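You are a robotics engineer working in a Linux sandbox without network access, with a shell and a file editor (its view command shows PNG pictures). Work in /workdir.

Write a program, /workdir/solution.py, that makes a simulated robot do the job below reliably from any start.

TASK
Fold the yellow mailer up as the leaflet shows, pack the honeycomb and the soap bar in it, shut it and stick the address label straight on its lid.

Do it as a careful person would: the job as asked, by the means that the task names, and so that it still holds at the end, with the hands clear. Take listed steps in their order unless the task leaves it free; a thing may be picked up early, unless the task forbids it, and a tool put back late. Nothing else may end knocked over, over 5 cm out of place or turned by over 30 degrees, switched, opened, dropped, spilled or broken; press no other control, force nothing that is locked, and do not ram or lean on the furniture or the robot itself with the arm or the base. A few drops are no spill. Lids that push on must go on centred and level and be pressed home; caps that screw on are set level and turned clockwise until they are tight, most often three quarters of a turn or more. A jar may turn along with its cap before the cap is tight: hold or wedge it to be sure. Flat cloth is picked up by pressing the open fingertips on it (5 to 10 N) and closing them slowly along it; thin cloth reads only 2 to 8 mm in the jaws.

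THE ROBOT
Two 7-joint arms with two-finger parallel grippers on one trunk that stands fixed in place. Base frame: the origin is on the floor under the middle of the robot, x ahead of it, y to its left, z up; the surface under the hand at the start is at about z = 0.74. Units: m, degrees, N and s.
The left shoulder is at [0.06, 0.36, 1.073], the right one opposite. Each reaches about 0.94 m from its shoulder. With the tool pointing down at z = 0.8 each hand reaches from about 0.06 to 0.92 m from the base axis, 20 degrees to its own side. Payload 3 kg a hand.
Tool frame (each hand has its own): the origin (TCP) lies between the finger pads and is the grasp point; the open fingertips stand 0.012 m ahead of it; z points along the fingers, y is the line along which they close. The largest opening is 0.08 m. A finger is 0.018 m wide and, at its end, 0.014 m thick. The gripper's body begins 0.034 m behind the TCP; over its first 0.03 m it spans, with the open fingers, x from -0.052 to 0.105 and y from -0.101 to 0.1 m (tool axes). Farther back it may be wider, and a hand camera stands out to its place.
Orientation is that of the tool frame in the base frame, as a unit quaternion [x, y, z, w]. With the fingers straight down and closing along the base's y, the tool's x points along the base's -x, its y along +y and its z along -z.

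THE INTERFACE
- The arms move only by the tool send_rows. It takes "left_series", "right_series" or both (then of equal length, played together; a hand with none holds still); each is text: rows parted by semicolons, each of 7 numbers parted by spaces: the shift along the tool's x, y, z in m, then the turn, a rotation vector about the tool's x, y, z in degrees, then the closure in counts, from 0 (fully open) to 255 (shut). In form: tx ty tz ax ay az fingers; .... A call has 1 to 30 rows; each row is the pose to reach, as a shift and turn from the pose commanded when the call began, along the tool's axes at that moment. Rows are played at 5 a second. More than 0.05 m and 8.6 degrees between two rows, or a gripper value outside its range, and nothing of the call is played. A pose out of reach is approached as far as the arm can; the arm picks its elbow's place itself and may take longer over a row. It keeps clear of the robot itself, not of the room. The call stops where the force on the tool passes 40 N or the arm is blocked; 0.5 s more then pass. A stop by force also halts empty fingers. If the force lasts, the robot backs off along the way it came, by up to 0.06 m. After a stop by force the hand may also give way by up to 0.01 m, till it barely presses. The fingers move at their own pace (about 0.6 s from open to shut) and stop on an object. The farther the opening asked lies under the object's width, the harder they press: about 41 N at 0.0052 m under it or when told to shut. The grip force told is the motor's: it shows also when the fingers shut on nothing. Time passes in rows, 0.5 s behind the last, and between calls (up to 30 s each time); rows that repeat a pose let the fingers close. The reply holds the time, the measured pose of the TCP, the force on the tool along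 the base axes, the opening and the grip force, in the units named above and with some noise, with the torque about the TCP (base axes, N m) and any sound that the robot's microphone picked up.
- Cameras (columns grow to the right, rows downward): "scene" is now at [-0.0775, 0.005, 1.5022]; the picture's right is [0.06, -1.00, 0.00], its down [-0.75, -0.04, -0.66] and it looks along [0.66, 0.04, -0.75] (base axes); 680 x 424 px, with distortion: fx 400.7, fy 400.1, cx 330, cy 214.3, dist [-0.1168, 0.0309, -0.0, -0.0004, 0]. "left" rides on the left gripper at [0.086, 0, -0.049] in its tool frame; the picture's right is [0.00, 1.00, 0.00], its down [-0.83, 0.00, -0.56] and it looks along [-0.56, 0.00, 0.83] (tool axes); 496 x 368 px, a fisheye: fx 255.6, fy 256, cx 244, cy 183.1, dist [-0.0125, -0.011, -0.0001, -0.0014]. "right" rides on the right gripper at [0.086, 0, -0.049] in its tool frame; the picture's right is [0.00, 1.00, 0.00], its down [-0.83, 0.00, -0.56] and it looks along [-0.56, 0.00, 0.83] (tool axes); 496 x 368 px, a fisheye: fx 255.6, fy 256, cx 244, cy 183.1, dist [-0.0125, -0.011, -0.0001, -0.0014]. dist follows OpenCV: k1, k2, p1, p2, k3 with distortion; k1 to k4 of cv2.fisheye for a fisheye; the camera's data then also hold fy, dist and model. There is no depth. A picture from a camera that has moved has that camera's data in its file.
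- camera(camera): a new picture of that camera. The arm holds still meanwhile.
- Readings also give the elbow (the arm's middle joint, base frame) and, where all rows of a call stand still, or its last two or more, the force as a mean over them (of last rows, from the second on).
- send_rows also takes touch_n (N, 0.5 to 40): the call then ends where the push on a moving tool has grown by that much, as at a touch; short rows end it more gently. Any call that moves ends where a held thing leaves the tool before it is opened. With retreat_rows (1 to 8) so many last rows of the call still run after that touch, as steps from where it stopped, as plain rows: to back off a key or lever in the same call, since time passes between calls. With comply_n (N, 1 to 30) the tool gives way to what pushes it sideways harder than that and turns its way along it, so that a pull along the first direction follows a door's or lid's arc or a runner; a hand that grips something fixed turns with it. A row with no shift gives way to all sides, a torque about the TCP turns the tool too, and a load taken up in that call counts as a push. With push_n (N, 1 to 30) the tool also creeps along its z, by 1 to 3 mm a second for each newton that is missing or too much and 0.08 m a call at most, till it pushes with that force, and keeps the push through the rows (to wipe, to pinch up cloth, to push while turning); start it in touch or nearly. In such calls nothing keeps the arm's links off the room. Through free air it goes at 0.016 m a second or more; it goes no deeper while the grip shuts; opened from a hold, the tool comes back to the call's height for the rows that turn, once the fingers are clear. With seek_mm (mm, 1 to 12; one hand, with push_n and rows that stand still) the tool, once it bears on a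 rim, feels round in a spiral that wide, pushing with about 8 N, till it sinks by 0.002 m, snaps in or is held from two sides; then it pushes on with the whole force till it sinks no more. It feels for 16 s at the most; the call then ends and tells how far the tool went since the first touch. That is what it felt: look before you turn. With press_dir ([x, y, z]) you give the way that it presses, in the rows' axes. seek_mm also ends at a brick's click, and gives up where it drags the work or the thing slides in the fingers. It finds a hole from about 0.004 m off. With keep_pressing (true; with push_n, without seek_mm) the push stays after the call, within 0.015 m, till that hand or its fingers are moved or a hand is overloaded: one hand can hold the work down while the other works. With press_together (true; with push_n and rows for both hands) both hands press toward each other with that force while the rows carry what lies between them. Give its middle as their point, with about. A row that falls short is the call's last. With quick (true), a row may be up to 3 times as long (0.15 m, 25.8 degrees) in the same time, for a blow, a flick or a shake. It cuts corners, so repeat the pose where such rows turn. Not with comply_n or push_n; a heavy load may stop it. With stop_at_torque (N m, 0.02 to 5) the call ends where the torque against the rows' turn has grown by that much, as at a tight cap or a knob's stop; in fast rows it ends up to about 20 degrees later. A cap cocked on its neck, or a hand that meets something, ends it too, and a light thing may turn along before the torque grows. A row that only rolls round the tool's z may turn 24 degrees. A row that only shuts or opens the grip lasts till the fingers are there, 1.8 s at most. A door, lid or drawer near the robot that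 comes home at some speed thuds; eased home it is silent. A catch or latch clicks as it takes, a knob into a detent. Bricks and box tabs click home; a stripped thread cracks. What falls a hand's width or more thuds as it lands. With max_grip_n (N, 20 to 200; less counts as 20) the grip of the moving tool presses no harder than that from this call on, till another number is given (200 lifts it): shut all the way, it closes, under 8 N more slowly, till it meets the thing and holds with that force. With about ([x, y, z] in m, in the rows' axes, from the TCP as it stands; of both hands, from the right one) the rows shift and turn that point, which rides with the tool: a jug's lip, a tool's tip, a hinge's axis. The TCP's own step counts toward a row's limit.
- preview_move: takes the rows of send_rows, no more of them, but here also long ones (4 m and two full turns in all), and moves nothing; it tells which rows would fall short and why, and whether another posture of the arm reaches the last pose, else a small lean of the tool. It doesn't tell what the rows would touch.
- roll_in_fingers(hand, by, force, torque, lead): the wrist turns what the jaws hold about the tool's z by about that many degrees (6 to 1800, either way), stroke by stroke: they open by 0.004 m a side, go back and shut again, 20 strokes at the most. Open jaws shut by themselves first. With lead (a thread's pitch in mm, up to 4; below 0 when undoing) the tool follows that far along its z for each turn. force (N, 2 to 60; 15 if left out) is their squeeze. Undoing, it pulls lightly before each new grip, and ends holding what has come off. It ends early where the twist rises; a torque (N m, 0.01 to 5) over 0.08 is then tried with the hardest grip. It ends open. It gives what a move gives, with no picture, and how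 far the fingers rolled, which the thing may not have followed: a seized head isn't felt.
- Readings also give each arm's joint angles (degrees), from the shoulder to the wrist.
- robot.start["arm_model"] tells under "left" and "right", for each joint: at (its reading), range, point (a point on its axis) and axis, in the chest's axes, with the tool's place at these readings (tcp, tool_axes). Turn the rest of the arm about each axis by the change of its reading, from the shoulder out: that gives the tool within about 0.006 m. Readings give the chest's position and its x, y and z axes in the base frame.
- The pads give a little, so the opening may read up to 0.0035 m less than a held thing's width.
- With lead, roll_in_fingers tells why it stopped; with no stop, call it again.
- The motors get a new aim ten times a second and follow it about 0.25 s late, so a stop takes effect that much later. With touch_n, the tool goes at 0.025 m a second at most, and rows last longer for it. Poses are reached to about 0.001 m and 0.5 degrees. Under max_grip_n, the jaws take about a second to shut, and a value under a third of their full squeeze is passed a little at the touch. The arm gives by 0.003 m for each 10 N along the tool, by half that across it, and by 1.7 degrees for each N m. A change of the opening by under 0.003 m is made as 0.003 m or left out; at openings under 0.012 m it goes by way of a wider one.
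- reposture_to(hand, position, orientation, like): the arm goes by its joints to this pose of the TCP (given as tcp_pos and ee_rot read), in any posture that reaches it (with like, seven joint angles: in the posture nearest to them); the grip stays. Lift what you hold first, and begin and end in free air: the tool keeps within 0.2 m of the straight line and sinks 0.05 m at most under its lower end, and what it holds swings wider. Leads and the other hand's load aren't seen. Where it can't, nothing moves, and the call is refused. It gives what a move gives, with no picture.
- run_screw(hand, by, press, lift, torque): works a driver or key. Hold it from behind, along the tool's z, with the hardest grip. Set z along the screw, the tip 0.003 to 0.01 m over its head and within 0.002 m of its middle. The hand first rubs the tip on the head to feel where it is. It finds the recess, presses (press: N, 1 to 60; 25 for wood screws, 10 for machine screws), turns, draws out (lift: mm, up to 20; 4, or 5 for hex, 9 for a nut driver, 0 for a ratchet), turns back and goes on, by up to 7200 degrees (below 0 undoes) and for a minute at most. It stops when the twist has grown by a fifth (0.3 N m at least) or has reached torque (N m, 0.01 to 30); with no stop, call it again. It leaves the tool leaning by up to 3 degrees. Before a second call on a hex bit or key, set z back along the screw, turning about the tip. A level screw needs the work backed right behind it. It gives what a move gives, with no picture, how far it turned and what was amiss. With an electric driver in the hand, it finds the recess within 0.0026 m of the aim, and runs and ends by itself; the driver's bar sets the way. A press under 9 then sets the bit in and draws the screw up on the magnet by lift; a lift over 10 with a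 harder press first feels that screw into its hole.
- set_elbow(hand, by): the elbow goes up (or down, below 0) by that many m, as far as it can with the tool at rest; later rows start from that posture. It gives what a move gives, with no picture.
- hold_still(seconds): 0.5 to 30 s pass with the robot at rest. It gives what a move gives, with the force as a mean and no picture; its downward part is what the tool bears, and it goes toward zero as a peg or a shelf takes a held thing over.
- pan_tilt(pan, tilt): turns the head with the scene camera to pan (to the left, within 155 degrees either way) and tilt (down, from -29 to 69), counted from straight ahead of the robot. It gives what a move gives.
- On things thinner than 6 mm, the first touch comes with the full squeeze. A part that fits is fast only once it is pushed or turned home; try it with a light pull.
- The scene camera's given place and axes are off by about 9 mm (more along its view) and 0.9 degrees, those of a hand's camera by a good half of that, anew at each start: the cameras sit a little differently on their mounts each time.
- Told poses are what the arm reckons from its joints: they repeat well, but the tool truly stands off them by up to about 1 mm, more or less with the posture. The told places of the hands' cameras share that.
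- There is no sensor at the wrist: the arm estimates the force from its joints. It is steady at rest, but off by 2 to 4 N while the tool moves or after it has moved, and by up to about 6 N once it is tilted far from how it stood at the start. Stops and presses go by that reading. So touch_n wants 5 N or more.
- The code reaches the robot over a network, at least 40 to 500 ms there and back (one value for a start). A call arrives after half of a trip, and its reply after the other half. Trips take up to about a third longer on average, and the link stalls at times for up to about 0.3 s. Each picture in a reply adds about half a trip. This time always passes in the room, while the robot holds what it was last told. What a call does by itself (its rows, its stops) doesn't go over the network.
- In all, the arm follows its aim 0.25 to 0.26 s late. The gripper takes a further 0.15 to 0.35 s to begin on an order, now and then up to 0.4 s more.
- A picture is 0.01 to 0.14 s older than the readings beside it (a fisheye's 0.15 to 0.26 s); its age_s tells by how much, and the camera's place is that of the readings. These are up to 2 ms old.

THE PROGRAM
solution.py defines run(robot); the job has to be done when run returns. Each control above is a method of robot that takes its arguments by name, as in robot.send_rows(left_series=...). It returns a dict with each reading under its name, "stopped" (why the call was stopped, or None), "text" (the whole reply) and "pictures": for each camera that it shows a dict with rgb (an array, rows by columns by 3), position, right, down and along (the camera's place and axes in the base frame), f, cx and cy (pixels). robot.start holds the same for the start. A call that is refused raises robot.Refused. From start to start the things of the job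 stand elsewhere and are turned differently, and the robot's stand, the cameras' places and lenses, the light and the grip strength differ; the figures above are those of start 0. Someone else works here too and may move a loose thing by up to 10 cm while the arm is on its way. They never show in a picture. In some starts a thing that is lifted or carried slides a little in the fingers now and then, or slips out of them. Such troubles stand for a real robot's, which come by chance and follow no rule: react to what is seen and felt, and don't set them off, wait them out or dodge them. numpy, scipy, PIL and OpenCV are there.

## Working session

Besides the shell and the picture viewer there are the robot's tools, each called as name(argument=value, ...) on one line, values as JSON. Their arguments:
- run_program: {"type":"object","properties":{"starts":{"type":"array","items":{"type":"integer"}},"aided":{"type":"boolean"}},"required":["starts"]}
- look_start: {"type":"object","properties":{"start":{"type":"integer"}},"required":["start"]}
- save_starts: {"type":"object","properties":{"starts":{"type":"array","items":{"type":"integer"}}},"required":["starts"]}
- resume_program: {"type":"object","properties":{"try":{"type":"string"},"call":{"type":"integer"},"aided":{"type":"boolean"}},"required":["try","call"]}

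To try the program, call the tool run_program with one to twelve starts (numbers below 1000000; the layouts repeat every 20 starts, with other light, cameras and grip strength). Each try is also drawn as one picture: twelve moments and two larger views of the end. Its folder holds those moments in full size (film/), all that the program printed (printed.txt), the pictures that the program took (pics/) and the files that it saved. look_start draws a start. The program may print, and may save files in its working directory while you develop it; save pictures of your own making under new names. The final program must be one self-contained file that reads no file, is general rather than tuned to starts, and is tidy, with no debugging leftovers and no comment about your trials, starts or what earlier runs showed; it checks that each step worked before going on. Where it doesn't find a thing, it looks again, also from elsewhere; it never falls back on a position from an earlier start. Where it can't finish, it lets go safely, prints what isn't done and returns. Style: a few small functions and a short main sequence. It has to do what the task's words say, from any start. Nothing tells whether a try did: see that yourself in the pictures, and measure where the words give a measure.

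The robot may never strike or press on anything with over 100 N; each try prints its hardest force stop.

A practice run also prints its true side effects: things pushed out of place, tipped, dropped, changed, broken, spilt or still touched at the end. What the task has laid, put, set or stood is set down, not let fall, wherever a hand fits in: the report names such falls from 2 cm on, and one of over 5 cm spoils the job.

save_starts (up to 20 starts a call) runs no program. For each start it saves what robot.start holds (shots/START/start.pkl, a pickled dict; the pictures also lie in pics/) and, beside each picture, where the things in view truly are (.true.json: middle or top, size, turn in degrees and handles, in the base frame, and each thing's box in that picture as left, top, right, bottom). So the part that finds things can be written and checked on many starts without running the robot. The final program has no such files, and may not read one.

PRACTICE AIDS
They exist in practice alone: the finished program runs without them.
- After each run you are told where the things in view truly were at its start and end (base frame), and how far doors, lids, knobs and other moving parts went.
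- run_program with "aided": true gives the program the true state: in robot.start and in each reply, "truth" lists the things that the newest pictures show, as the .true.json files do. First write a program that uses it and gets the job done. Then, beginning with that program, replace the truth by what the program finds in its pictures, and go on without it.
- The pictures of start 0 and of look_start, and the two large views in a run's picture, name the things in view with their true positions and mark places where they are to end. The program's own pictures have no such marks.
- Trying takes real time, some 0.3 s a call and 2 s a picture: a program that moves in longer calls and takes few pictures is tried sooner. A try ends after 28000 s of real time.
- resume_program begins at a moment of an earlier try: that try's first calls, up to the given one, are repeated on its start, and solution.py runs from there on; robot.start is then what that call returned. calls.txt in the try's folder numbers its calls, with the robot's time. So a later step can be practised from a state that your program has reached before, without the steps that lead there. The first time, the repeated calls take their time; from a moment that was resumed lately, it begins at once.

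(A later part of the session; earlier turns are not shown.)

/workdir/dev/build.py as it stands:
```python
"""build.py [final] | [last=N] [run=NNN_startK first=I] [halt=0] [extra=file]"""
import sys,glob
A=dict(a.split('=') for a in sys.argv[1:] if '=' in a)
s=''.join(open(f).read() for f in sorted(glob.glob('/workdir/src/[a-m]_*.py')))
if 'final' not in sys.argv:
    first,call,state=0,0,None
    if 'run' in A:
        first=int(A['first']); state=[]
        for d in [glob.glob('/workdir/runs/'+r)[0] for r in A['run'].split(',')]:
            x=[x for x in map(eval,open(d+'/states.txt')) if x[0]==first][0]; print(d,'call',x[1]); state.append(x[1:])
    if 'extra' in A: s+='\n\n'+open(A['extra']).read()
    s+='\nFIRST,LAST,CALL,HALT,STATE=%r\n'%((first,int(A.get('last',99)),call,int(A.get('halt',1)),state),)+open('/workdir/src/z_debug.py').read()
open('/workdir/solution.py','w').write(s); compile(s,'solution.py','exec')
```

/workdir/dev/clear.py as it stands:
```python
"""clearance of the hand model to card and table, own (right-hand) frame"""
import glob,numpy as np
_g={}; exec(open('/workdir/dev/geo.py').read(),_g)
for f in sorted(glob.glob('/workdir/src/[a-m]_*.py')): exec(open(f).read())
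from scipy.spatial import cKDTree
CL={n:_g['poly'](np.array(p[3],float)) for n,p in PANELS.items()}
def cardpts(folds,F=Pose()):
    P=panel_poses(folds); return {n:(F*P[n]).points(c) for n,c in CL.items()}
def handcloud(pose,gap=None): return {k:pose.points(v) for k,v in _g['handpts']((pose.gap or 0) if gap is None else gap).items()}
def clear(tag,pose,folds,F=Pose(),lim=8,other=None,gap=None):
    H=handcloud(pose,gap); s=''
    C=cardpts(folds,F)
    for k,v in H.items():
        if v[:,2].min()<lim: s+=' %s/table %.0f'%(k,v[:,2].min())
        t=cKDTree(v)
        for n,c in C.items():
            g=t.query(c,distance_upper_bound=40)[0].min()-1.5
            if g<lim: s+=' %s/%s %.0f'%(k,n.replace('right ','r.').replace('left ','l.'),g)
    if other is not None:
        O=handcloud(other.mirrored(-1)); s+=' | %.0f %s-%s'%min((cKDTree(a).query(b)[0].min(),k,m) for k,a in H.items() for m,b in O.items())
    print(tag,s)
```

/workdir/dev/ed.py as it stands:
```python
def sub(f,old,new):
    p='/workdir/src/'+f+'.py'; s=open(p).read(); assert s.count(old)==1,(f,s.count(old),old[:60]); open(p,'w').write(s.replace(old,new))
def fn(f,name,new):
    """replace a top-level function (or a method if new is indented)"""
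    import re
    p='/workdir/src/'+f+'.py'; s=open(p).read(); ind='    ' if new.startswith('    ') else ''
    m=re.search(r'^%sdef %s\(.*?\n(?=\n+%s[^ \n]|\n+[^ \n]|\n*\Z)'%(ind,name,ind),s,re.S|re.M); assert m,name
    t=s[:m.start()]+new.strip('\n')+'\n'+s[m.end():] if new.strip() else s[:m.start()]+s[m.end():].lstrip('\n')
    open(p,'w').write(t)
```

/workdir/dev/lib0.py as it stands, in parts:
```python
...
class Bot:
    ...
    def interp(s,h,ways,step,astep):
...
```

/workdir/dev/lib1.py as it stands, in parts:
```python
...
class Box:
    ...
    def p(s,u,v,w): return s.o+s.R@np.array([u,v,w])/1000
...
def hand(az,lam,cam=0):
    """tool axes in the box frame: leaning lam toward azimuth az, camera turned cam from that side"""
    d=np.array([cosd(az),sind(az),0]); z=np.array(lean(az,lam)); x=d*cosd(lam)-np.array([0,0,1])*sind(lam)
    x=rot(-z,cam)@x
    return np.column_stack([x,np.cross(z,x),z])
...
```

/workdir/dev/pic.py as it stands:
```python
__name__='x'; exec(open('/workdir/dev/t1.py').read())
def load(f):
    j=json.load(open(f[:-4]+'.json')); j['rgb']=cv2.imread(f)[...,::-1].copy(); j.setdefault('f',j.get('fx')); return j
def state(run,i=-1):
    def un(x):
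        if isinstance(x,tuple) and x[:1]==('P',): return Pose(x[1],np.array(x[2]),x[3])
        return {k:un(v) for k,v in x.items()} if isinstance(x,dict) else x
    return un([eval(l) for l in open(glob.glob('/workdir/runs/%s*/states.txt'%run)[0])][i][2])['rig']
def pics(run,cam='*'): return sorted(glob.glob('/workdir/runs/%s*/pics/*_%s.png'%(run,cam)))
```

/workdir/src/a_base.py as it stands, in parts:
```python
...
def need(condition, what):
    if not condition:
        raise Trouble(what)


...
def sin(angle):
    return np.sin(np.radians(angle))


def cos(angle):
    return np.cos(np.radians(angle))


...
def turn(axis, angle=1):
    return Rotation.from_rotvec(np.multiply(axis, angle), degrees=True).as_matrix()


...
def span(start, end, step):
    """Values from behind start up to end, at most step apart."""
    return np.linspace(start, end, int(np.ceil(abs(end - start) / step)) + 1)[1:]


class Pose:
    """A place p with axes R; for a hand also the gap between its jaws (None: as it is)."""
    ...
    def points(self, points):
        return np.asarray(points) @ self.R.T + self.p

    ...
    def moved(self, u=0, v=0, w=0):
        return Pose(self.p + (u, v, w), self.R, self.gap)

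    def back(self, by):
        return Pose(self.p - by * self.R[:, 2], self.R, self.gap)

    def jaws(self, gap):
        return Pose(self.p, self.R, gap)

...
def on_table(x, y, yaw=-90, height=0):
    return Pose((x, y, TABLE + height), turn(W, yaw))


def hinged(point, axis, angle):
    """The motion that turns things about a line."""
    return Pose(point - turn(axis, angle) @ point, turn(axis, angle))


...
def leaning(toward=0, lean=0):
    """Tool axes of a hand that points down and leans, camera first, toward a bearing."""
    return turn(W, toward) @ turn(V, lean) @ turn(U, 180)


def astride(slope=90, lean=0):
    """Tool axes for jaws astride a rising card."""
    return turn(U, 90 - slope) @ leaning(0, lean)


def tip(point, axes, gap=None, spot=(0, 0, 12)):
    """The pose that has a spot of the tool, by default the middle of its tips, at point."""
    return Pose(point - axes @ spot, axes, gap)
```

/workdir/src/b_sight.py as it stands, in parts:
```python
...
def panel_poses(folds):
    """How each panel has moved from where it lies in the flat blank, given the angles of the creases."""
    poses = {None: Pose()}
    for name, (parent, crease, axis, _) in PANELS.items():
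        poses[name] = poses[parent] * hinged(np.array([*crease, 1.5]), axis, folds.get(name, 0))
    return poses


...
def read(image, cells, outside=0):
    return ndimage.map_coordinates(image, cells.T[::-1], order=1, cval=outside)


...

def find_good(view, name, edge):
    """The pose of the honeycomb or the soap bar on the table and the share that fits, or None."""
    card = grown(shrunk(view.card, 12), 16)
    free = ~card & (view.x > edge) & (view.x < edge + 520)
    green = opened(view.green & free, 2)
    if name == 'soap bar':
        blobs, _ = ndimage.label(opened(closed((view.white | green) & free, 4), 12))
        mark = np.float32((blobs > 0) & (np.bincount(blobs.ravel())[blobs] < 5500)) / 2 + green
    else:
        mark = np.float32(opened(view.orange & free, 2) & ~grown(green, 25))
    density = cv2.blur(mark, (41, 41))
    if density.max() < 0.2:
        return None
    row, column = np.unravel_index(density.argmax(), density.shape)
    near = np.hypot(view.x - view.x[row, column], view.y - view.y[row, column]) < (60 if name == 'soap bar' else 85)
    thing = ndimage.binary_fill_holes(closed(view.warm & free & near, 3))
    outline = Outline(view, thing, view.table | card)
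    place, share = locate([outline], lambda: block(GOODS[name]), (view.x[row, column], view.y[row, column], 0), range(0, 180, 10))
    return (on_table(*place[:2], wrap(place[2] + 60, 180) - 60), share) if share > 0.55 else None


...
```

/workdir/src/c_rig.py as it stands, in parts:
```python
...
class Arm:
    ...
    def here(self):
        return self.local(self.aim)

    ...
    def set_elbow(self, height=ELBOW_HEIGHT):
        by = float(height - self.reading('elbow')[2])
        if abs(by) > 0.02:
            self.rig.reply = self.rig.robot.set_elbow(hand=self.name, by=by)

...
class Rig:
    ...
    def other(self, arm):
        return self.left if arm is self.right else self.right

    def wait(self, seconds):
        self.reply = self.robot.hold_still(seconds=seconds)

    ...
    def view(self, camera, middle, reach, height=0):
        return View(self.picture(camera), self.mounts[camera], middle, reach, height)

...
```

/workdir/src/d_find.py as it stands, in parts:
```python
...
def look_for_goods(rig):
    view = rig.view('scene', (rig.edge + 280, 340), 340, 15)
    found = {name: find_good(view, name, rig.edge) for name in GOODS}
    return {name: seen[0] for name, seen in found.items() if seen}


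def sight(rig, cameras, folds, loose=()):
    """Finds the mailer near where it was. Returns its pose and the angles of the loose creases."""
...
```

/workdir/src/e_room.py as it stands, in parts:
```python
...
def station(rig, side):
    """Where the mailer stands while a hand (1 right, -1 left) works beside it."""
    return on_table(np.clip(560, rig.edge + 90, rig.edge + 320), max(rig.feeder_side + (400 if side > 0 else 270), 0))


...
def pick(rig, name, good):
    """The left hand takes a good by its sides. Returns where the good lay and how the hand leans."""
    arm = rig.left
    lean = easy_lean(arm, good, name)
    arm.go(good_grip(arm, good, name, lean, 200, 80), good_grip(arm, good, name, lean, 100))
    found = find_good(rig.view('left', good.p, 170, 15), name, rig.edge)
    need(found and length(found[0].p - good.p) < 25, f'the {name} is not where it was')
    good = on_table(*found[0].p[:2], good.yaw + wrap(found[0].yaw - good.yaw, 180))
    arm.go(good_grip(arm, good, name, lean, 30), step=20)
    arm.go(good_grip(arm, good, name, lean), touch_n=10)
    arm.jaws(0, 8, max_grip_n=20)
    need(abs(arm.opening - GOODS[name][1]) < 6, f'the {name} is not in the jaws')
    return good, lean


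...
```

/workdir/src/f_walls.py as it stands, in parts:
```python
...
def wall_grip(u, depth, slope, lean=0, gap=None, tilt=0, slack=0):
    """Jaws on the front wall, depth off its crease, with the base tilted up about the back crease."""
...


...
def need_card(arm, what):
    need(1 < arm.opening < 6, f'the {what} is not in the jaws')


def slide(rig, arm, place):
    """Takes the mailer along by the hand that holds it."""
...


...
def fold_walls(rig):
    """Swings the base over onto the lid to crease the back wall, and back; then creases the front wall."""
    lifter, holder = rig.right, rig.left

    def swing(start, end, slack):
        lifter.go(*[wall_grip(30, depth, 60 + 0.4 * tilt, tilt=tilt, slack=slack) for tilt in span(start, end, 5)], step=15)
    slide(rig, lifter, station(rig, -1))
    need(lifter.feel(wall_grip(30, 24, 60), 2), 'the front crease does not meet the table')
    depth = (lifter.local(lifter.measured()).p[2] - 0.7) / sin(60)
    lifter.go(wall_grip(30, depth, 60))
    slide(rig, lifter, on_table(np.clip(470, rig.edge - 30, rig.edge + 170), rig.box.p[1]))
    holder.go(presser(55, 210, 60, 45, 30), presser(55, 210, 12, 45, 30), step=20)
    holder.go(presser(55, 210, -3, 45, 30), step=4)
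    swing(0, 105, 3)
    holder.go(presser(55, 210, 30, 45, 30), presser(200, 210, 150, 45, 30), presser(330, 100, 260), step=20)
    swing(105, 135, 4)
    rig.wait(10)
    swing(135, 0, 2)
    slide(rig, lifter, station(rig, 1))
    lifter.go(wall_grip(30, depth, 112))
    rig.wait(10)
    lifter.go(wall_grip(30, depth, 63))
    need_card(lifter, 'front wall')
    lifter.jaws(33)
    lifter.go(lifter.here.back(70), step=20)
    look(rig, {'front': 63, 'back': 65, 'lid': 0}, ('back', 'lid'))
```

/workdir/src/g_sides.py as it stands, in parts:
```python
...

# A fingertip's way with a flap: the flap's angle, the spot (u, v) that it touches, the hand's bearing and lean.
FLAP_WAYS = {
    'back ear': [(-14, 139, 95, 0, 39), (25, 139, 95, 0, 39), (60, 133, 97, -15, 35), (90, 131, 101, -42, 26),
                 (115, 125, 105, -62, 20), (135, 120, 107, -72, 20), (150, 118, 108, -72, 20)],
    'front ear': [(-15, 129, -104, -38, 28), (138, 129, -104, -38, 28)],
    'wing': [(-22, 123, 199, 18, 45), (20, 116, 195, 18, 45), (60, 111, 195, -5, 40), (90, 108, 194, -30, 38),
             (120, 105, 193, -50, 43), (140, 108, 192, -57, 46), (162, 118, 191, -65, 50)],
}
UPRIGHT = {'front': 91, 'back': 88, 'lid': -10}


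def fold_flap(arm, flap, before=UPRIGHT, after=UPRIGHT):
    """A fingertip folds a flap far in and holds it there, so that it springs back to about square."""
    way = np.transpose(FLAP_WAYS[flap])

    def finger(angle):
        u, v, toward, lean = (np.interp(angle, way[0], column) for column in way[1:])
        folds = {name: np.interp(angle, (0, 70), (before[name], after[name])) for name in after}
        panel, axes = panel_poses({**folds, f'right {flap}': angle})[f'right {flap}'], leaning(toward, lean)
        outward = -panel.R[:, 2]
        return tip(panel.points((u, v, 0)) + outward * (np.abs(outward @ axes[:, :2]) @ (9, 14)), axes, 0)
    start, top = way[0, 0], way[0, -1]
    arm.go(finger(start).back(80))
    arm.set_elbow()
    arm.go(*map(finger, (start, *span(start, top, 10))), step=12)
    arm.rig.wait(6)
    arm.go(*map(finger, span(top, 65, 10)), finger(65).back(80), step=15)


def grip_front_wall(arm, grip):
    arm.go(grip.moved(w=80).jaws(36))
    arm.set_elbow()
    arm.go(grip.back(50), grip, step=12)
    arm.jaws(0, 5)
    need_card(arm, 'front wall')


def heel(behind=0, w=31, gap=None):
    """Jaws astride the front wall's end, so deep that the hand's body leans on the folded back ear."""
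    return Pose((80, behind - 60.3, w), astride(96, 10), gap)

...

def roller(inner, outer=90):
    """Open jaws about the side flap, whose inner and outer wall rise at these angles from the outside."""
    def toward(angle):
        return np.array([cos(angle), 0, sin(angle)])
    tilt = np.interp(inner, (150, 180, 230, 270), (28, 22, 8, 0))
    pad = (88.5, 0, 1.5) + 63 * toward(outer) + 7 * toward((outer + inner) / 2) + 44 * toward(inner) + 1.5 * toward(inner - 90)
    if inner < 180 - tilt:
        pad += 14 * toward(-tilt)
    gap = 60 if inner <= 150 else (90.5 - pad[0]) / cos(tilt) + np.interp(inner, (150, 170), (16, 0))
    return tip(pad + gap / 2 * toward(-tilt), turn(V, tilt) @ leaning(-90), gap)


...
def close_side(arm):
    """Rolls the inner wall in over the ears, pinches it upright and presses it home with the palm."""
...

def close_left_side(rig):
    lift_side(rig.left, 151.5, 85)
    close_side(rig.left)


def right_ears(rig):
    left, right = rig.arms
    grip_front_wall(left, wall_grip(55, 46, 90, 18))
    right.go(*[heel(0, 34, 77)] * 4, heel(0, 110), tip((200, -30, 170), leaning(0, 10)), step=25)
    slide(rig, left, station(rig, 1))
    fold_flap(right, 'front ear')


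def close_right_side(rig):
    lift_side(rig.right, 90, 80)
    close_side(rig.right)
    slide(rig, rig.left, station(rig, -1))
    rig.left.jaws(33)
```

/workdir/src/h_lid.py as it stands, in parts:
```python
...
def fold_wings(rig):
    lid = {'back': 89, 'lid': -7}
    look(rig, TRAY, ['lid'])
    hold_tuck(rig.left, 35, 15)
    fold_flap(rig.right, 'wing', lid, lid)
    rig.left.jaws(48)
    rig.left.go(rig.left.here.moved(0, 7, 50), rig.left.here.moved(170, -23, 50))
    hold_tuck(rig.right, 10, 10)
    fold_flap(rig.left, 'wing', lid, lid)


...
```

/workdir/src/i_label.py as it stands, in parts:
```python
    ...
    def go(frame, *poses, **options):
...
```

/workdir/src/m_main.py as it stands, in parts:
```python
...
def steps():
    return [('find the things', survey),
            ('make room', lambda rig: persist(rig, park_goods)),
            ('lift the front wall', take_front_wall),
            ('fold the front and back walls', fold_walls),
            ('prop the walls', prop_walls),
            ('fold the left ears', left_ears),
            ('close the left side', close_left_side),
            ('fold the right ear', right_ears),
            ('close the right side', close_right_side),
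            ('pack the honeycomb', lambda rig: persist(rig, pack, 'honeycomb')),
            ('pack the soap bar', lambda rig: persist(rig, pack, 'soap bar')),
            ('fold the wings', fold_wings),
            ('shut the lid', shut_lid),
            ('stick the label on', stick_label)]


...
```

```bash
cd /workdir && cat > /tmp/p.py <<'E'
exec(open('/workdir/dev/ed.py').read())
sub('e_room','rig.edge + 90, rig.edge + 320)','rig.edge + 90, rig.edge + 300)')
sub('f_walls',"    slide(rig, lifter, station(rig, -1))\n    need(lifter.feel","    slide(rig, lifter, on_table(np.clip(470, rig.edge + 90, rig.edge + 170), rig.box.p[1]))\n    need(lifter.feel")
sub('f_walls',"    slide(rig, lifter, station(rig, 1))\n","    slide(rig, lifter, station(rig, -1))\n")
s=open('/workdir/src/g_sides.py').read()
a=s.index('# A fingertip'); b=s.index('def roller(')
new='''# A fingertip's way with a flap: the flap's angle, the spot (u, v) that it touches, the hand's bearing and
# lean, and the angle to which the flap's wall gives way.
FLAP_WAYS = {
    'back ear': [(-14, 139, 100, 0, 41, 65), (0, 139, 100, 0, 41, 65), (25, 139, 99, 0, 41, 72), (60, 133, 97, -15, 35, 75),
                 (90, 131, 101, -42, 26, 71), (115, 125, 105, -62, 20, 64), (135, 120, 107, -72, 20, 56), (152, 119, 108, -72, 20, 49)],
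    'front ear': [(-15, 129, -104, -38, 28, 87), (138, 129, -104, -38, 28, 87)],
    'wing': [(-22, 123, 199, 18, 45, 89), (20, 116, 195, 18, 45, 89), (60, 111, 195, -5, 40, 89), (90, 108, 194, -30, 38, 89),
             (120, 105, 193, -50, 43, 89), (140, 108, 192, -57, 46, 89), (162, 118, 191, -65, 50, 89)],
}


def fold_flap(arm, flap, wall=None):
    """A fingertip folds a flap far in and holds it there, so that it springs back to about square."""
    way = np.transpose(FLAP_WAYS[flap])

    def finger(angle):
        u, v, toward, lean, yielded = (np.interp(angle, way[0], column) for column in way[1:])
        folds = {'front': wall or yielded, 'back': wall or yielded, 'lid': -7, f'right {flap}': angle}
        panel, axes = panel_poses(folds)[f'right {flap}'], leaning(toward, lean)
        outward = -panel.R[:, 2]
        return tip(panel.points((u, v, 0)) + outward * (np.abs(outward @ axes[:, :2]) @ (9, 14)), axes, 0)
    start, top = way[0, 0], way[0, -1]
    arm.go(finger(start).back(80))
    arm.set_elbow()
    arm.go(*map(finger, (start, *span(start, top, 10))), step=12)
    arm.rig.wait(6)
    arm.go(*map(finger, span(top, 65, 10)), finger(65).back(80), step=15)


def grip_front_wall(arm, grip):
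    arm.go(grip.moved(w=80).jaws(36))
    arm.set_elbow()
    arm.go(grip.back(50), grip, step=12)
    arm.jaws(0, 5)
    need_card(arm, 'front wall')


def leave_front_wall(arm):
    arm.jaws(33)
    arm.go(arm.here.back(70), tip((220, -40, 190), leaning(0, 10)), step=25)


def tipping(tilt):
    """The motion that lifts the mailer's front and leaves its back crease on the table."""
    return hinged(np.array([0, 61.5, 1.5]), U, -tilt).moved(v=-1.3 * tilt)


def lift_side(arm, holding):
    """The other hand tips the mailer by holding(tilt), so that a fingertip gets under the side flap.
    The fingertip folds the flap up while the mailer comes down again."""
    rig, holder = arm.rig, arm.rig.other(arm)

    def finger(angle, tilt=24, lean=31, beyond=0):
        slope = max(90 - lean, angle)
        edge = tipping(tilt).points((88.5 + (131 + beyond) * cos(angle), -24, 1.5 + (131 + beyond) * sin(angle)))
        return tip(edge - 17 * np.array([cos(slope), 0, sin(slope)]), leaning(0, lean), 0, (-9, 14, 12))
    arm.go(finger(0, beyond=25).moved(w=70))
    arm.set_elbow()
    holder.go(*map(holding, span(0, 24, 3)), step=10)
    arm.go(finger(0, beyond=25), finger(0, beyond=6).moved(w=-4), finger(0), step=8)
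    angles = span(0, 75, 2.5)
    tilts, leans = np.interp(angles, (10, 40), (24, 0)), np.interp(angles, (0, 50, 100), (31, 31, 15))
    rig.go({holder: list(map(holding, tilts)), arm: [finger(*row, -row[0] / 20) for row in zip(angles, tilts, leans)]})
    rig.wait(3)
    arm.go(*[finger(angle, 0) for angle in span(75, 25, 10)], finger(25, 0, beyond=25), finger(25, 0, beyond=25).moved(w=100), step=20)


def left_flaps(rig):
    """The right hand holds the front wall; the left folds its ears in and starts its side flap."""
    left, right = rig.arms
    grip_front_wall(right, wall_grip(55, 44, 63, 25))
    fold_flap(left, 'back ear')
    right.go(wall_grip(55, 44, 87, 25))
    fold_flap(left, 'front ear')
    lift_side(left, lambda tilt: wall_grip(55, 44, 87, 25).moved(*(tipping(tilt).points((0, -61.5, 1.5)) - (0, -61.5, 1.5))))
    right.go(wall_grip(55, 44, 66, 25))


def heel(behind=0, w=31, gap=None):
    """Jaws astride the front wall's end, so deep that the hand's body leans on the folded back ear."""
    return Pose((80, behind - 60.3, w), astride(96, 10), gap)


def prop_walls(rig):
    """Folds the right back ear in and props both walls upright with the right hand."""
    left, right = rig.arms
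    grip_front_wall(left, wall_grip(45, 44, 66, 12))
    leave_front_wall(right)
    slide(rig, left, station(rig, 1))
    fold_flap(right, 'back ear')
    right.go(heel(30, 160))
    slide(rig, left, station(rig, -1))
    rig.go({left: [wall_grip(45, 44, 90, 12)], right: [heel(30, 100, 77)]})
    right.set_elbow()
    right.go(heel(30, 50), step=10)
    right.go(heel(30, 36), heel(15, 33), heel(), step=3)
    right.jaws(0, 6)
    need_card(right, 'front wall')
    leave_front_wall(left)


'''
s=s[:a]+new+s[b:]
a=s.index('def close_left_side')
s=s[:a]+'''def close_left_side(rig):
    folds = {'front': 91, 'back': 89, 'lid': 5, 'left outer wall': 38, 'left front ear': 86, 'left back ear': 86, 'right back ear': 80}
    rig.box, _ = sight(rig, ('scene', 'left'), folds, ('lid', 'left outer wall'))
    close_side(rig.left)


def right_flaps(rig):
    left, right = rig.arms
    grip = wall_grip(55, 46, 90, 18)
    grip_front_wall(left, grip)
    right.go(*[heel(0, 34, 77)] * 4, heel(0, 110), tip((200, -30, 170), leaning(0, 10)), step=25)
    slide(rig, left, station(rig, 1))
    fold_flap(right, 'front ear', 90)
    lift_side(right, lambda tilt: tipping(tilt) * grip)


def close_right_side(rig):
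    close_side(rig.right)
    slide(rig, rig.left, station(rig, -1))
    leave_front_wall(rig.left)
'''
open('/workdir/src/g_sides.py','w').write(s)
sub('m_main',"""            ('prop the walls', prop_walls),
            ('fold the left ears', left_ears),
""","""            ('fold the left flaps', left_flaps),
            ('prop the walls', prop_walls),
""")
sub('m_main',"('fold the right ear', right_ears)","('fold the right flaps', right_flaps)")
sub('h_lid',"    lid = {'back': 89, 'lid': -7}\n","")
sub('h_lid',"fold_flap(rig.right, 'wing', lid, lid)","fold_flap(rig.right, 'wing')")
sub('h_lid',"fold_flap(rig.left, 'wing', lid, lid)","fold_flap(rig.left, 'wing')")
E
python3 /tmp/p.py && cat > dev/g21.py <<'E'
exec(open('/workdir/dev/clear.py').read())
def finger(angle, tilt=24, lean=31, beyond=0):
    slope = max(90 - lean, angle)
    edge = tipping(tilt).points((88.5 + (131 + beyond) * cos(angle), -24, 1.5 + (131 + beyond) * sin(angle)))
    return tip(edge - 17 * np.array([cos(slope), 0, sin(slope)]), leaning(0, lean), 0, (-9, 14, 12))
for a in (0,10,25,40,60,75):
    tilt,lean=np.interp(a,(10,40),(24,0)),np.interp(a,(0,50,100),(31,31,15))
    f={'front':87-tilt,'back':63,'right outer wall':a,'right back ear':86,'right front ear':86}
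    print(finger(a,tilt,lean).p.round())
    clear('lift %d'%a,finger(a,tilt,lean),f,tipping(tilt),lim=12,other=wall_grip(55,44,87,25))
for F in (66,78,90):
  for fl in (36,45):
    f={'front':F,'back':63,'right outer wall':fl,'right back ear':86,'right front ear':86}
    clear('Lgrip F%d fl%d'%(F,fl),wall_grip(45,44,F,12,3),f,lim=12,other=wall_grip(55,44,66,25) if F<70 else heel(30,50,77))
f={'front':66,'back':63,'right outer wall':40,'right back ear':86,'right front ear':86}
clear('open',wall_grip(45,44,66,12,36),f,lim=12)
clear('up',wall_grip(45,44,66,12,36).moved(w=80),f,lim=12,other=wall_grip(55,44,66,25))
for row in FLAP_WAYS['back ear']:
    angle,u,v,toward,lean,B=row
    f={'back':B,'lid':6,'front':66,'right back ear':angle}
    panel, axes = panel_poses(f)['right back ear'], leaning(toward, lean); outward = -panel.R[:, 2]
    clear(str(row),tip(panel.points((u, v, 0)) + outward * (np.abs(outward @ axes[:, :2]) @ (9, 14)), axes, 0),f,other=wall_grip(45,44,66,12))
E
python3 dev/g21.py
```

```text
[225. -34.  27.]
lift 0  cam/table 12 fin/r.inner wall -1 | 228 conn-conn
[223. -25.  48.]
lift 10  fin/r.inner wall -1 | 226 conn-conn
[212. -12.  65.]
lift 25  fin/r.inner wall -1 | 218 conn-conn
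[194. -10.  77.]
lift 40  fin/r.inner wall -1 | 202 conn-conn
[160. -10. 106.]
lift 60  fin/r.inner wall -1 | 173 conn-conn
[131. -10. 119.]
lift 75  fin/r.inner wall -1 | 147 fin-conn
Lgrip F66 fl36  body/front 10 fin/front 0 | 30 conn-conn
Lgrip F66 fl45  body/front 10 fin/front 0 | 30 conn-conn
Lgrip F78 fl36  body/front 10 fin/front 0 | 49 conn-conn
Lgrip F78 fl45  body/front 10 cam/r.inner wall 5 fin/front 0 | 49 conn-conn
Lgrip F90 fl36  body/front 10 cam/r.inner wall 12 fin/front 0 | 40 conn-conn
Lgrip F90 fl45  body/front 10 cam/r.inner wall -0 fin/front 0 | 40 conn-conn
open  body/front 10
up  | 54 conn-conn
(-14, 139, 100, 0, 41, 65)  conn/r.wing 3 cam/table -1 fin/r.back ear -1 | 179 body-conn
(0, 139, 100, 0, 41, 65)  conn/r.wing 5 cam/table 3 fin/r.back ear -1 | 179 body-conn
(25, 139, 99, 0, 41, 72)  fin/r.back ear -1 | 170 body-conn
(60, 133, 97, -15, 35, 75)  fin/r.back ear 0 | 115 body-conn
(90, 131, 101, -42, 26, 71)  fin/r.back ear 0 | 59 body-conn
(115, 125, 105, -62, 20, 64)  fin/r.back ear 0 | 29 body-body
(135, 120, 107, -72, 20, 56)  fin/r.back ear 0 | 18 body-body
(152, 119, 108, -72, 20, 49)  fin/r.back ear 1 | 13 body-body
```

```bash
cd /workdir && cat > dev/g21.py <<'E'
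exec(open('/workdir/dev/clear.py').read())
for u,lean in ((55,12),(55,8),(60,8)):
  for fl in (36,42):
    f={'front':90,'back':63,'right outer wall':fl,'right back ear':86,'right front ear':86}
    clear('Lgrip %d %d fl%d'%(u,lean,fl),wall_grip(u,44,90,lean,3),f,lim=12,other=heel(30,50,77))
  for F in (50,58,66):
    row=FLAP_WAYS['back ear'][-1]
    angle,uu,v,toward,ln,B=row
    f={'back':B,'lid':6,'front':F,'right back ear':angle}
    panel, axes = panel_poses(f)['right back ear'], leaning(toward, ln); outward = -panel.R[:, 2]
    clear('  F%d'%F,tip(panel.points((uu, v, 0)) + outward * (np.abs(outward @ axes[:, :2]) @ (9, 14)), axes, 0),f,other=wall_grip(u,44,F,lean))
    clear('  hold',wall_grip(u,44,F,lean,3),{'front':F,'back':63,'right outer wall':40,'right back ear':86,'right front ear':86},lim=12)
for row in [(-14, 139, 95, 0, 39,65),(-14, 139, 98, 0, 39,65),(-10, 139, 100, 0, 39,65),(-14, 139, 98, 0, 39,62),(-14, 139, 98, 0, 39,69)]:
    angle,u,v,toward,lean,B=row
    f={'back':65,'lid':6,'front':66,'right back ear':angle}
    panel, axes = panel_poses(f)['right back ear'], leaning(toward, lean); outward = -panel.R[:, 2]
    clear(str(row),tip(panel.points((u, v, 0)) + outward * (np.abs(outward @ axes[:, :2]) @ (9, 14)), axes, 0),{**f,'back':B,'right back ear':0},lim=15)
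E
python3 dev/g21.py
```

```text
Lgrip 55 12 fl36  body/front 10 body/r.back ear 10 cam/r.inner wall 6 fin/front 0 | 50 conn-conn
Lgrip 55 12 fl42  body/front 10 body/r.back ear 10 cam/r.inner wall -1 fin/front 0 | 50 conn-conn
  F50  fin/r.back ear 1 | 37 body-body
  hold  body/table -6 body/front 10 fin/front 0
  F58  fin/r.back ear 1 | 28 body-body
  hold  body/table 11 body/front 10 fin/front 0
  F66  fin/r.back ear 1 | 23 body-body
  hold  body/front 10 fin/front 0
Lgrip 55 8 fl36  body/front 12 fin/front 0 | 47 conn-conn
Lgrip 55 8 fl42  body/front 12 cam/r.inner wall 2 fin/front 0 | 47 conn-conn
  F50  fin/r.back ear 1 | 35 body-body
  hold  body/table -5 body/front 12 fin/front 0
  F58  fin/r.back ear 1 | 26 body-body
  hold  body/front 12 fin/front 0
  F66  fin/r.back ear 1 | 20 body-body
  hold  body/front 12 fin/front 0
Lgrip 60 8 fl36  body/front 12 body/r.back ear 10 cam/r.inner wall 10 fin/front 0 fin/r.front ear 11 | 52 conn-conn
Lgrip 60 8 fl42  body/front 12 body/r.back ear 10 cam/r.inner wall -1 fin/front 0 fin/r.front ear 11 | 52 conn-conn
  F50  fin/r.back ear 1 | 39 body-body
  hold  body/table -5 body/front 12 fin/front 0 fin/r.front ear 11
  F58  fin/r.back ear 1 | 30 body-body
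  hold  body/front 12 fin/front 0 fin/r.front ear 11
  F66  fin/r.back ear 1 | 25 body-body
  hold  body/front 12 fin/front 0 fin/r.front ear 11
(-14, 139, 95, 0, 39, 65)  conn/r.wing 4 cam/table -1 fin/table 15 fin/r.back ear -1
(-14, 139, 98, 0, 39, 65)  conn/r.wing 2 cam/table 1 fin/r.back ear -1
(-10, 139, 100, 0, 39, 65)  conn/r.wing 2 cam/table 4 fin/r.back ear -1
(-14, 139, 98, 0, 39, 62)  conn/r.wing 1 cam/table 1 fin/r.back ear -1
(-14, 139, 98, 0, 39, 69)  conn/r.wing 3 cam/table 1 fin/r.back ear 0
```

```bash
cd /workdir && cat > dev/g22.py <<'E'
exec(open('/workdir/dev/clear.py').read())
def fing(angle,u,v,toward,lean,pitch,B):
    f={'back':B,'lid':3,'front':63,'right back ear':angle}
    panel, axes = panel_poses(f)['right back ear'], turn(U,pitch)@leaning(toward, lean); outward = -panel.R[:, 2]
    return tip(panel.points((u, v, 0)) + outward * (np.abs(outward @ axes[:, :2]) @ (9, 14)), axes, 0),f
for row in [(-14,138,98,0,30,15,65),(-22,138,98,0,30,15,65),(-22,138,98,0,33,20,65),(-22,138,98,10,33,20,65),(-22,138,98,20,33,20,65),(-22,138,98,20,33,25,65),(-22,138,100,30,33,25,65),(-22,138,100,-15,30,10,65),(-22,138,100,-25,30,10,65)]:
    P,f=fing(*row)
    for B in (61,69):
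        clear(str(row)+' B%d'%B,P,{**f,'back':B,'right back ear':0},lim=22)
E
python3 dev/g22.py
```

```text
(-14, 138, 98, 0, 30, 15, 65) B61  body/r.wing 17 conn/r.wing 12 cam/table 18 fin/table 16 fin/r.back ear -1
(-14, 138, 98, 0, 30, 15, 65) B69  body/r.back ear 19 body/r.wing 21 conn/r.wing -1 cam/table 18 fin/table 16 fin/r.back ear -1
(-22, 138, 98, 0, 30, 15, 65) B61  body/r.back ear 18 body/r.wing 15 conn/r.wing 6 cam/table 15 fin/table 14 fin/r.back ear -1
(-22, 138, 98, 0, 30, 15, 65) B69  body/r.back ear 14 body/r.wing 19 conn/r.wing -1 cam/table 15 fin/table 14 fin/r.back ear -1
(-22, 138, 98, 0, 33, 20, 65) B61  body/table 15 body/r.back ear 17 body/r.wing 17 body/r.outer wall 20 body/r.rim 16 body/r.inner wall 12 conn/r.wing 13 cam/table 9 fin/table 12 fin/r.back ear -1
(-22, 138, 98, 0, 33, 20, 65) B69  body/table 15 body/r.back ear 14 body/r.wing 22 body/r.outer wall 20 body/r.rim 16 body/r.inner wall 12 conn/r.wing 1 cam/table 9 fin/table 12 fin/r.back ear -1
(-22, 138, 98, 10, 33, 20, 65) B61  body/table 17 body/r.back ear 18 body/r.wing 11 body/r.inner wall 14 conn/r.wing 11 cam/table 15 fin/table 12 fin/r.back ear -1
(-22, 138, 98, 10, 33, 20, 65) B69  body/table 17 body/r.back ear 14 body/r.wing 18 body/r.inner wall 14 conn/r.wing -0 cam/table 15 fin/table 12 fin/r.back ear -1
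(-22, 138, 98, 20, 33, 20, 65) B61  body/table 20 body/r.back ear 18 body/r.wing 6 body/r.inner wall 17 conn/r.wing 10 cam/table 22 fin/table 12 fin/r.back ear -1
(-22, 138, 98, 20, 33, 20, 65) B69  body/table 20 body/r.back ear 15 body/r.wing 14 body/r.inner wall 17 conn/r.wing 0 cam/table 22 l7/r.wing 18 fin/table 12 fin/r.back ear 1
(-22, 138, 98, 20, 33, 25, 65) B61  body/table 13 body/r.back ear 17 body/r.wing 2 body/r.inner wall 10 conn/r.wing 15 fin/table 12 fin/r.back ear -1 fin/r.wing 22
(-22, 138, 98, 20, 33, 25, 65) B69  body/table 13 body/r.back ear 14 body/r.wing 11 body/r.inner wall 10 conn/r.wing 6 l7/r.wing 22 fin/table 12 fin/r.back ear -0
(-22, 138, 100, 30, 33, 25, 65) B61  body/table 20 body/r.back ear 20 body/r.wing -0 body/r.inner wall 17 conn/r.wing 12 l7/r.wing 21 fin/table 14 fin/r.back ear 0 fin/r.wing 18
(-22, 138, 100, 30, 33, 25, 65) B69  body/table 20 body/r.back ear 17 body/r.wing 6 body/r.inner wall 17 conn/r.wing 4 l7/r.wing 13 fin/table 14 fin/r.back ear 4
(-22, 138, 100, -15, 30, 10, 65) B61  body/r.back ear 18 body/r.wing 21 conn/r.wing 0 cam/table 13 fin/table 16 fin/r.back ear -1
(-22, 138, 100, -15, 30, 10, 65) B69  body/r.back ear 14 body/r.wing 21 conn/r.wing -1 cam/table 13 fin/table 16 fin/r.back ear -1
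(-22, 138, 100, -25, 30, 10, 65) B61  body/r.back ear 17 conn/r.wing -1 cam/table 10 cam/r.inner wall 14 fin/table 16 fin/r.back ear -1
(-22, 138, 100, -25, 30, 10, 65) B69  body/r.back ear 13 conn/r.wing -1 cam/table 10 cam/r.inner wall 14 fin/table 16 fin/r.back ear -1
```

```bash
cd /workdir && cat > /tmp/p.py <<'E'
exec(open('/workdir/dev/ed.py').read())
sub('g_sides',"[(-14, 139, 100, 0, 41, 65), (0, 139, 100, 0, 41, 65), (25, 139, 99, 0, 41, 72),","[(-14, 139, 97, 0, 39, 65), (0, 139, 97, 0, 39, 65), (25, 139, 97, 0, 40, 72),")
sub('g_sides',"span(0, 75, 2.5)","span(0, 68, 2.5)")
sub('g_sides',"span(75, 25, 10)], finger(25, 0, beyond=25), finger(25, 0, beyond=25).moved(w=100)","span(68, 20, 10)], finger(20, 0, beyond=25), finger(20, 0, beyond=25).moved(w=100)")
sub('g_sides',"wall_grip(45, 44, 66, 12)","wall_grip(55, 44, 64, 10)")
sub('g_sides',"wall_grip(45, 44, 90, 12)","wall_grip(55, 44, 90, 10)")
sub('g_sides',"wall_grip(55, 44, 66, 25)","wall_grip(55, 44, 64, 25)")
sub('g_sides',"'left outer wall': 38","'left outer wall': 35")
sub('b_sight',"def find_good(view, name, edge):","def find_good(view, name, edge, left_end):")
sub('b_sight',"(view.x < edge + 520)\n","(view.x < edge + 520) & (view.y < left_end)\n")
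sub('d_find',"find_good(view, name, rig.edge)","find_good(view, name, rig.edge, rig.left_end)")
sub('e_room',"name, rig.edge)\n","name, rig.edge, rig.left_end)\n")
E
python3 /tmp/p.py && cat dev/t4.py; python3 dev/build.py last=8
```

```text
exec(open('/workdir/dev/pic.py').read())
for i in range(20):
    st=pickle.load(open('shots/%d/start.pkl'%i,'rb')); T={t['name']:t for t in json.load(open(glob.glob('shots/%d/pics/*scene*.true.json'%i)[0]))['things']}
    p=st['pictures']['scene']; u=View(p,Pose(),(600,150),550,-33); c=u.table.sum(0); edge=u.x[0,np.flatnonzero(c>.4*np.percentile(c,80))[0]]
    v=View(p,Pose(),(edge+280,340),340,15); s='%d e%d'%(i,edge)
    for n in GOODS:
        r=find_good(v,n,edge); s+=' | '+('None' if not r else '%s %.2f'%(np.round(r[0].p[:2]-np.array(T[n]['centre'][:2])*1000) if n in T else 'ghost',r[1]))+('' if n in T else ' (hidden)')
    print(s)
S=state('076_start3'); v=View(load(pics('076_start3','scene')[-1]),S['mounts']['scene'],(S['edge']+280,340),340,15); r=find_good(v,'soap bar',S['edge']); print(r[0].p,r[1])
```

run_program(starts=[0,1,3], aided=true)

```text
start 0: the program ran to its end; ended at 527 s after 318 calls; force stops 0; side effects: hp box front is still touched; hp box right front ear is still touched; hp box right back ear is still touched; picture: runs/077_start0/film.png
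truly, at the start (base frame, m): yellow mailer middle [0.515, 0.03, 0.741], turned -97.0 degrees; honeycomb middle [0.651, 0.3, 0.75], turned 115.0 degrees; yellow mailer inside top [0.519, 0.029, 0.743], turned -97.0 degrees; soap bar middle [0.652, 0.439, 0.749], turned 99.0 degrees; address label middle [0.5, -0.268, 0.815], turned -104.0 degrees; yellow mailer left inner wall middle [0.539, 0.218, 0.741], turned to 0.0 degrees (shut 90.0, open 0.0); yellow mailer left wall top middle [0.535, 0.184, 0.741], turned to 0.0 degrees (shut 90.0, open 0.0); yellow mailer left outer wall middle [0.53, 0.149, 0.741], turned to 0.0 degrees (shut 90.0, open 0.0); yellow mailer right front ear middle [0.409, -0.069, 0.741], turned to -0.0 degrees (shut 90.0, open 0.0); yellow mailer left front ear middle [0.438, 0.153, 0.741], turned to -0.0 degrees (shut 90.0, open 0.0); yellow mailer right outer wall middle [0.499, -0.089, 0.741], turned to 0.0 degrees (shut 90.0, open 0.0); yellow mailer front wall middle [0.423, 0.042, 0.741], turned to 0.0 degrees (shut 90.0, open 0.0); yellow mailer left back ear middle [0.62, 0.13, 0.741], turned to 0.0 degrees (shut 90.0, open 0.0); yellow mailer right wall top middle [0.494, -0.124, 0.741], turned to 0.0 degrees (shut 90.0, open 0.0); yellow mailer right inner wall middle [0.49, -0.158, 0.741], turned to 0.0 degrees (shut 90.0, open 0.0); yellow mailer right back ear middle [0.591, -0.093, 0.741], turned to 0.0 degrees (shut 90.0, open 0.0)
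truly, at the end (base frame, m): yellow mailer middle [0.558, 0.073, 0.742], turned -90.0 degrees; honeycomb middle [0.602, 0.479, 0.75], turned -180.0 degrees; yellow mailer inside top [0.562, 0.073, 0.744], turned -90.0 degrees; soap bar middle [0.482, 0.479, 0.749], turned 180.0 degrees; address label middle [0.5, -0.268, 0.815], turned -104.0 degrees; yellow mailer left front ear middle [0.526, 0.16, 0.773], turned to 86.2 degrees (shut 90.0, open 0.0); yellow mailer right front ear middle [0.498, -0.039, 0.773], turned to 0.0 degrees (shut 90.0, open 0.0); yellow mailer left outer wall middle [0.559, 0.191, 0.755], turned to 23.7 degrees (shut 90.0, open 0.0); yellow mailer left back ear middle [0.599, 0.161, 0.777], turned to 83.8 degrees (shut 90.0, open 0.0); yellow mailer left wall top middle [0.559, 0.223, 0.769], turned to 0.8 degrees (shut 90.0, open 0.0); yellow mailer front wall middle [0.498, 0.073, 0.775], turned to 91.3 degrees (shut 90.0, open 0.0); yellow mailer right outer wall middle [0.558, -0.047, 0.742], turned to 0.2 degrees (shut 90.0, open 0.0); yellow mailer left inner wall middle [0.559, 0.254, 0.784], turned to 0.9 degrees (shut 90.0, open 0.0); yellow mailer right back ear middle [0.599, -0.015, 0.777], turned to 83.8 degrees (shut 90.0, open 0.0); yellow mailer right wall top middle [0.558, -0.082, 0.743], turned to 0.0 degrees (shut 90.0, open 0.0); yellow mailer back wall middle [0.626, 0.073, 0.773], turned to 79.3 degrees (shut 90.0, open 0.0)
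truly, parts that move: yellow mailer left inner wall turns from 90 (shut) to 0 (open) degrees: 0 at the start, 0 to 7.1 on the way, 0.9 at the end; yellow mailer left wall top turns from 90 (shut) to 0 (open) degrees: 0 at the start, 0 to 8 on the way, 0.8 at the end; yellow mailer left outer wall turns from 90 (shut) to 0 (open) degrees: 0 at the start, 0 to 63.5 on the way, 23.7 at the end; yellow mailer right front ear turns from 90 (shut) to 0 (open) degrees: -0 at the start, -0 to -0 on the way, 0 at the end; yellow mailer left front ear turns from 90 (shut) to 0 (open) degrees: -0 at the start, -0 to 136.9 on the way, 86.2 at the end; yellow mailer right outer wall turns from 90 (shut) to 0 (open) degrees: 0 at the start, -0.1 to 0.4 on the way, 0.2 at the end; yellow mailer front wall turns from 90 (shut) to 0 (open) degrees: 0 at the start, -19.9 to 110.8 on the way, 91.3 at the end; yellow mailer left back ear turns from 90 (shut) to 0 (open) degrees: 0 at the start, 0 to 143.1 on the way, 83.8 at the end
step 6 call 318 the tabs of the side wall do not click home

start 1: the program ran to its end; ended at 629 s after 360 calls; force stops 0; side effects: hp box front is still touched; hp box right front ear is still touched; hp box right back ear is still touched; picture: runs/077_start1/film.png
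truly, at the start (base frame, m): yellow mailer middle [0.741, 0.043, 0.741], turned 73.0 degrees; honeycomb middle [0.585, 0.31, 0.75], turned -69.0 degrees; yellow mailer inside top [0.737, 0.044, 0.743], turned 73.0 degrees; soap bar middle [0.689, 0.407, 0.749], turned 11.0 degrees; address label middle [0.682, -0.403, 0.815], turned -54.0 degrees; yellow mailer right lid wing middle [0.593, 0.194, 0.741], turned to 0.0 degrees (shut 90.0, open 0.0); yellow mailer right back ear middle [0.686, 0.178, 0.741], turned to 0.0 degrees (shut 90.0, open 0.0); yellow mailer left inner wall middle [0.685, -0.137, 0.741], turned to 0.0 degrees (shut 90.0, open 0.0); yellow mailer left wall top middle [0.695, -0.105, 0.741], turned to 0.0 degrees (shut 90.0, open 0.0); yellow mailer left outer wall middle [0.706, -0.071, 0.741], turned to 0.0 degrees (shut 90.0, open 0.0); yellow mailer tuck flap middle [0.481, 0.123, 0.741], turned to -0.0 degrees (shut 90.0, open 0.0); yellow mailer lid middle [0.565, 0.098, 0.741], turned to -0.0 degrees (shut 90.0, open 0.0); yellow mailer left back ear middle [0.62, -0.037, 0.741], turned to 0.0 degrees (shut 90.0, open 0.0); yellow mailer left front ear middle [0.796, -0.091, 0.741], turned to -0.0 degrees (shut 90.0, open 0.0); yellow mailer right inner wall middle [0.797, 0.224, 0.741], turned to 0.0 degrees (shut 90.0, open 0.0); yellow mailer right wall top middle [0.787, 0.191, 0.741], turned to 0.0 degrees (shut 90.0, open 0.0)
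truly, at the end (base frame, m): yellow mailer middle [0.612, -0.001, 0.742], turned -90.0 degrees; honeycomb middle [0.813, 0.379, 0.75], turned 0.0 degrees; yellow mailer inside top [0.616, -0.001, 0.744], turned -90.0 degrees; soap bar middle [0.689, 0.407, 0.749], turned 11.0 degrees; address label middle [0.682, -0.403, 0.815], turned -54.0 degrees; yellow mailer left front ear middle [0.579, 0.086, 0.772], turned to 85.3 degrees (shut 90.0, open 0.0); yellow mailer right front ear middle [0.552, -0.113, 0.773], turned to -1.6 degrees (shut 90.0, open 0.0); yellow mailer left outer wall middle [0.612, 0.117, 0.754], turned to 22.7 degrees (shut 90.0, open 0.0); yellow mailer left back ear middle [0.652, 0.093, 0.775], turned to 72.2 degrees (shut 90.0, open 0.0); yellow mailer left wall top middle [0.612, 0.149, 0.768], turned to 0.7 degrees (shut 90.0, open 0.0); yellow mailer front wall middle [0.552, -0.001, 0.774], turned to 91.0 degrees (shut 90.0, open 0.0); yellow mailer right outer wall middle [0.613, -0.121, 0.742], turned to 0.2 degrees (shut 90.0, open 0.0); yellow mailer left inner wall middle [0.612, 0.18, 0.782], turned to 0.9 degrees (shut 90.0, open 0.0); yellow mailer right back ear middle [0.651, -0.088, 0.775], turned to 85.5 degrees (shut 90.0, open 0.0); yellow mailer right wall top middle [0.613, -0.156, 0.742], turned to 0.1 degrees (shut 90.0, open 0.0); yellow mailer back wall middle [0.678, 0.0, 0.773], turned to 82.4 degrees (shut 90.0, open 0.0)
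truly, parts that move: yellow mailer right lid wing turns from 90 (shut) to 0 (open) degrees: 0 at the start, 0 to 0.1 on the way, 0.1 at the end; yellow mailer right back ear turns from 90 (shut) to 0 (open) degrees: 0 at the start, -0.1 to 143.4 on the way, 85.5 at the end; yellow mailer left inner wall turns from 90 (shut) to 0 (open) degrees: 0 at the start, 0 to 7.5 on the way, 0.9 at the end; yellow mailer left wall top turns from 90 (shut) to 0 (open) degrees: 0 at the start, 0 to 8.4 on the way, 0.7 at the end; yellow mailer left outer wall turns from 90 (shut) to 0 (open) degrees: 0 at the start, 0 to 63.5 on the way, 22.7 at the end; yellow mailer tuck flap turns from 90 (shut) to 0 (open) degrees: -0 at the start, -0 to 1.3 on the way, 1.3 at the end; yellow mailer lid turns from 90 (shut) to 0 (open) degrees: -0 at the start, -0.8 to 16.1 on the way, 1.4 at the end; yellow mailer left back ear turns from 90 (shut) to 0 (open) degrees: 0 at the start, 0 to 142.4 on the way, 72.2 at the end
step 6 call 360 the tabs of the side wall do not click home

start 3: the program ran to its end; ended at 527 s after 301 calls; force stops 0; side effects: hp box front is still touched; picture: runs/077_start3/film.png
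truly, at the start (base frame, m): yellow mailer middle [0.463, 0.006, 0.741], turned 155.0 degrees; honeycomb middle [0.333, 0.35, 0.75], turned -176.0 degrees; yellow mailer inside top [0.461, 0.002, 0.743], turned 155.0 degrees; soap bar middle [0.503, 0.334, 0.749], turned 92.0 degrees; address label middle [0.457, -0.348, 0.815], turned -68.0 degrees; yellow mailer left back ear middle [0.527, -0.124, 0.741], turned to 0.0 degrees (shut 90.0, open 0.0); yellow mailer left inner wall middle [0.635, -0.073, 0.741], turned to 0.0 degrees (shut 90.0, open 0.0); yellow mailer left wall top middle [0.604, -0.059, 0.741], turned to 0.0 degrees (shut 90.0, open 0.0); yellow mailer left outer wall middle [0.572, -0.044, 0.741], turned to 0.0 degrees (shut 90.0, open 0.0); yellow mailer left lid wing middle [0.477, -0.204, 0.741], turned to 0.0 degrees (shut 90.0, open 0.0); yellow mailer front wall middle [0.502, 0.09, 0.741], turned to 0.0 degrees (shut 90.0, open 0.0); label feeder middle [0.488, -0.335, 0.777], turned -68.0 degrees; yellow mailer right front ear middle [0.4, 0.136, 0.741], turned to -0.0 degrees (shut 90.0, open 0.0); yellow mailer left front ear middle [0.604, 0.042, 0.741], turned to -0.0 degrees (shut 90.0, open 0.0); yellow mailer back wall middle [0.424, -0.079, 0.741], turned to -0.0 degrees (shut 90.0, open 0.0); yellow mailer lid middle [0.386, -0.161, 0.741], turned to -0.0 degrees (shut 90.0, open 0.0)
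truly, at the end (base frame, m): yellow mailer middle [0.526, 0.025, 0.742], turned -89.0 degrees; honeycomb middle [0.424, 0.418, 0.75], turned -180.0 degrees; yellow mailer inside top [0.53, 0.025, 0.743], turned -89.0 degrees; soap bar middle [0.542, 0.418, 0.749], turned -180.0 degrees; address label middle [0.457, -0.348, 0.815], turned -68.0 degrees; yellow mailer left front ear middle [0.474, 0.114, 0.781], turned to 80.5 degrees (shut 90.0, open 0.0); yellow mailer front wall middle [0.45, 0.024, 0.77], turned to 63.8 degrees (shut 90.0, open 0.0); yellow mailer left outer wall middle [0.524, 0.14, 0.758], turned to 32.0 degrees (shut 90.0, open 0.0); yellow mailer left wall top middle [0.523, 0.17, 0.777], turned to 1.1 degrees (shut 90.0, open 0.0); yellow mailer left back ear middle [0.578, 0.114, 0.781], turned to 83.3 degrees (shut 90.0, open 0.0); yellow mailer left inner wall middle [0.523, 0.198, 0.796], turned to 1.2 degrees (shut 90.0, open 0.0); yellow mailer lid middle [0.643, 0.027, 0.851], turned to 7.9 degrees (shut 90.0, open 0.0); yellow mailer right front ear middle [0.453, -0.089, 0.769], turned to 0.1 degrees (shut 90.0, open 0.0); yellow mailer back wall middle [0.603, 0.026, 0.769], turned to 58.8 degrees (shut 90.0, open 0.0); yellow mailer left lid wing middle [0.642, 0.127, 0.851], turned to 0.1 degrees (shut 90.0, open 0.0); yellow mailer tuck flap middle [0.677, 0.028, 0.931], turned to 1.2 degrees (shut 90.0, open 0.0)
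truly, parts that move: yellow mailer left back ear turns from 90 (shut) to 0 (open) degrees: 0 at the start, 0 to 142.4 on the way, 83.3 at the end; yellow mailer left inner wall turns from 90 (shut) to 0 (open) degrees: 0 at the start, 0 to 7.3 on the way, 1.2 at the end; yellow mailer left wall top turns from 90 (shut) to 0 (open) degrees: 0 at the start, 0 to 8.2 on the way, 1.1 at the end; yellow mailer left outer wall turns from 90 (shut) to 0 (open) degrees: 0 at the start, 0 to 64.3 on the way, 32 at the end; yellow mailer left lid wing turns from 90 (shut) to 0 (open) degrees: 0 at the start, 0 to 0.2 on the way, 0.1 at the end; yellow mailer front wall turns from 90 (shut) to 0 (open) degrees: 0 at the start, -20 to 111.3 on the way, 63.8 at the end; yellow mailer right front ear turns from 90 (shut) to 0 (open) degrees: -0 at the start, -0 to 0.1 on the way, 0.1 at the end; yellow mailer left front ear turns from 90 (shut) to 0 (open) degrees: -0 at the start, -0 to 137.3 on the way, 80.5 at the end
step 5 call 301 left hand out of reach, approached as far as the arm can: row 2 (row 2: the arm would meet the other arm; short by 0.007 m and 0.0 degrees)
```

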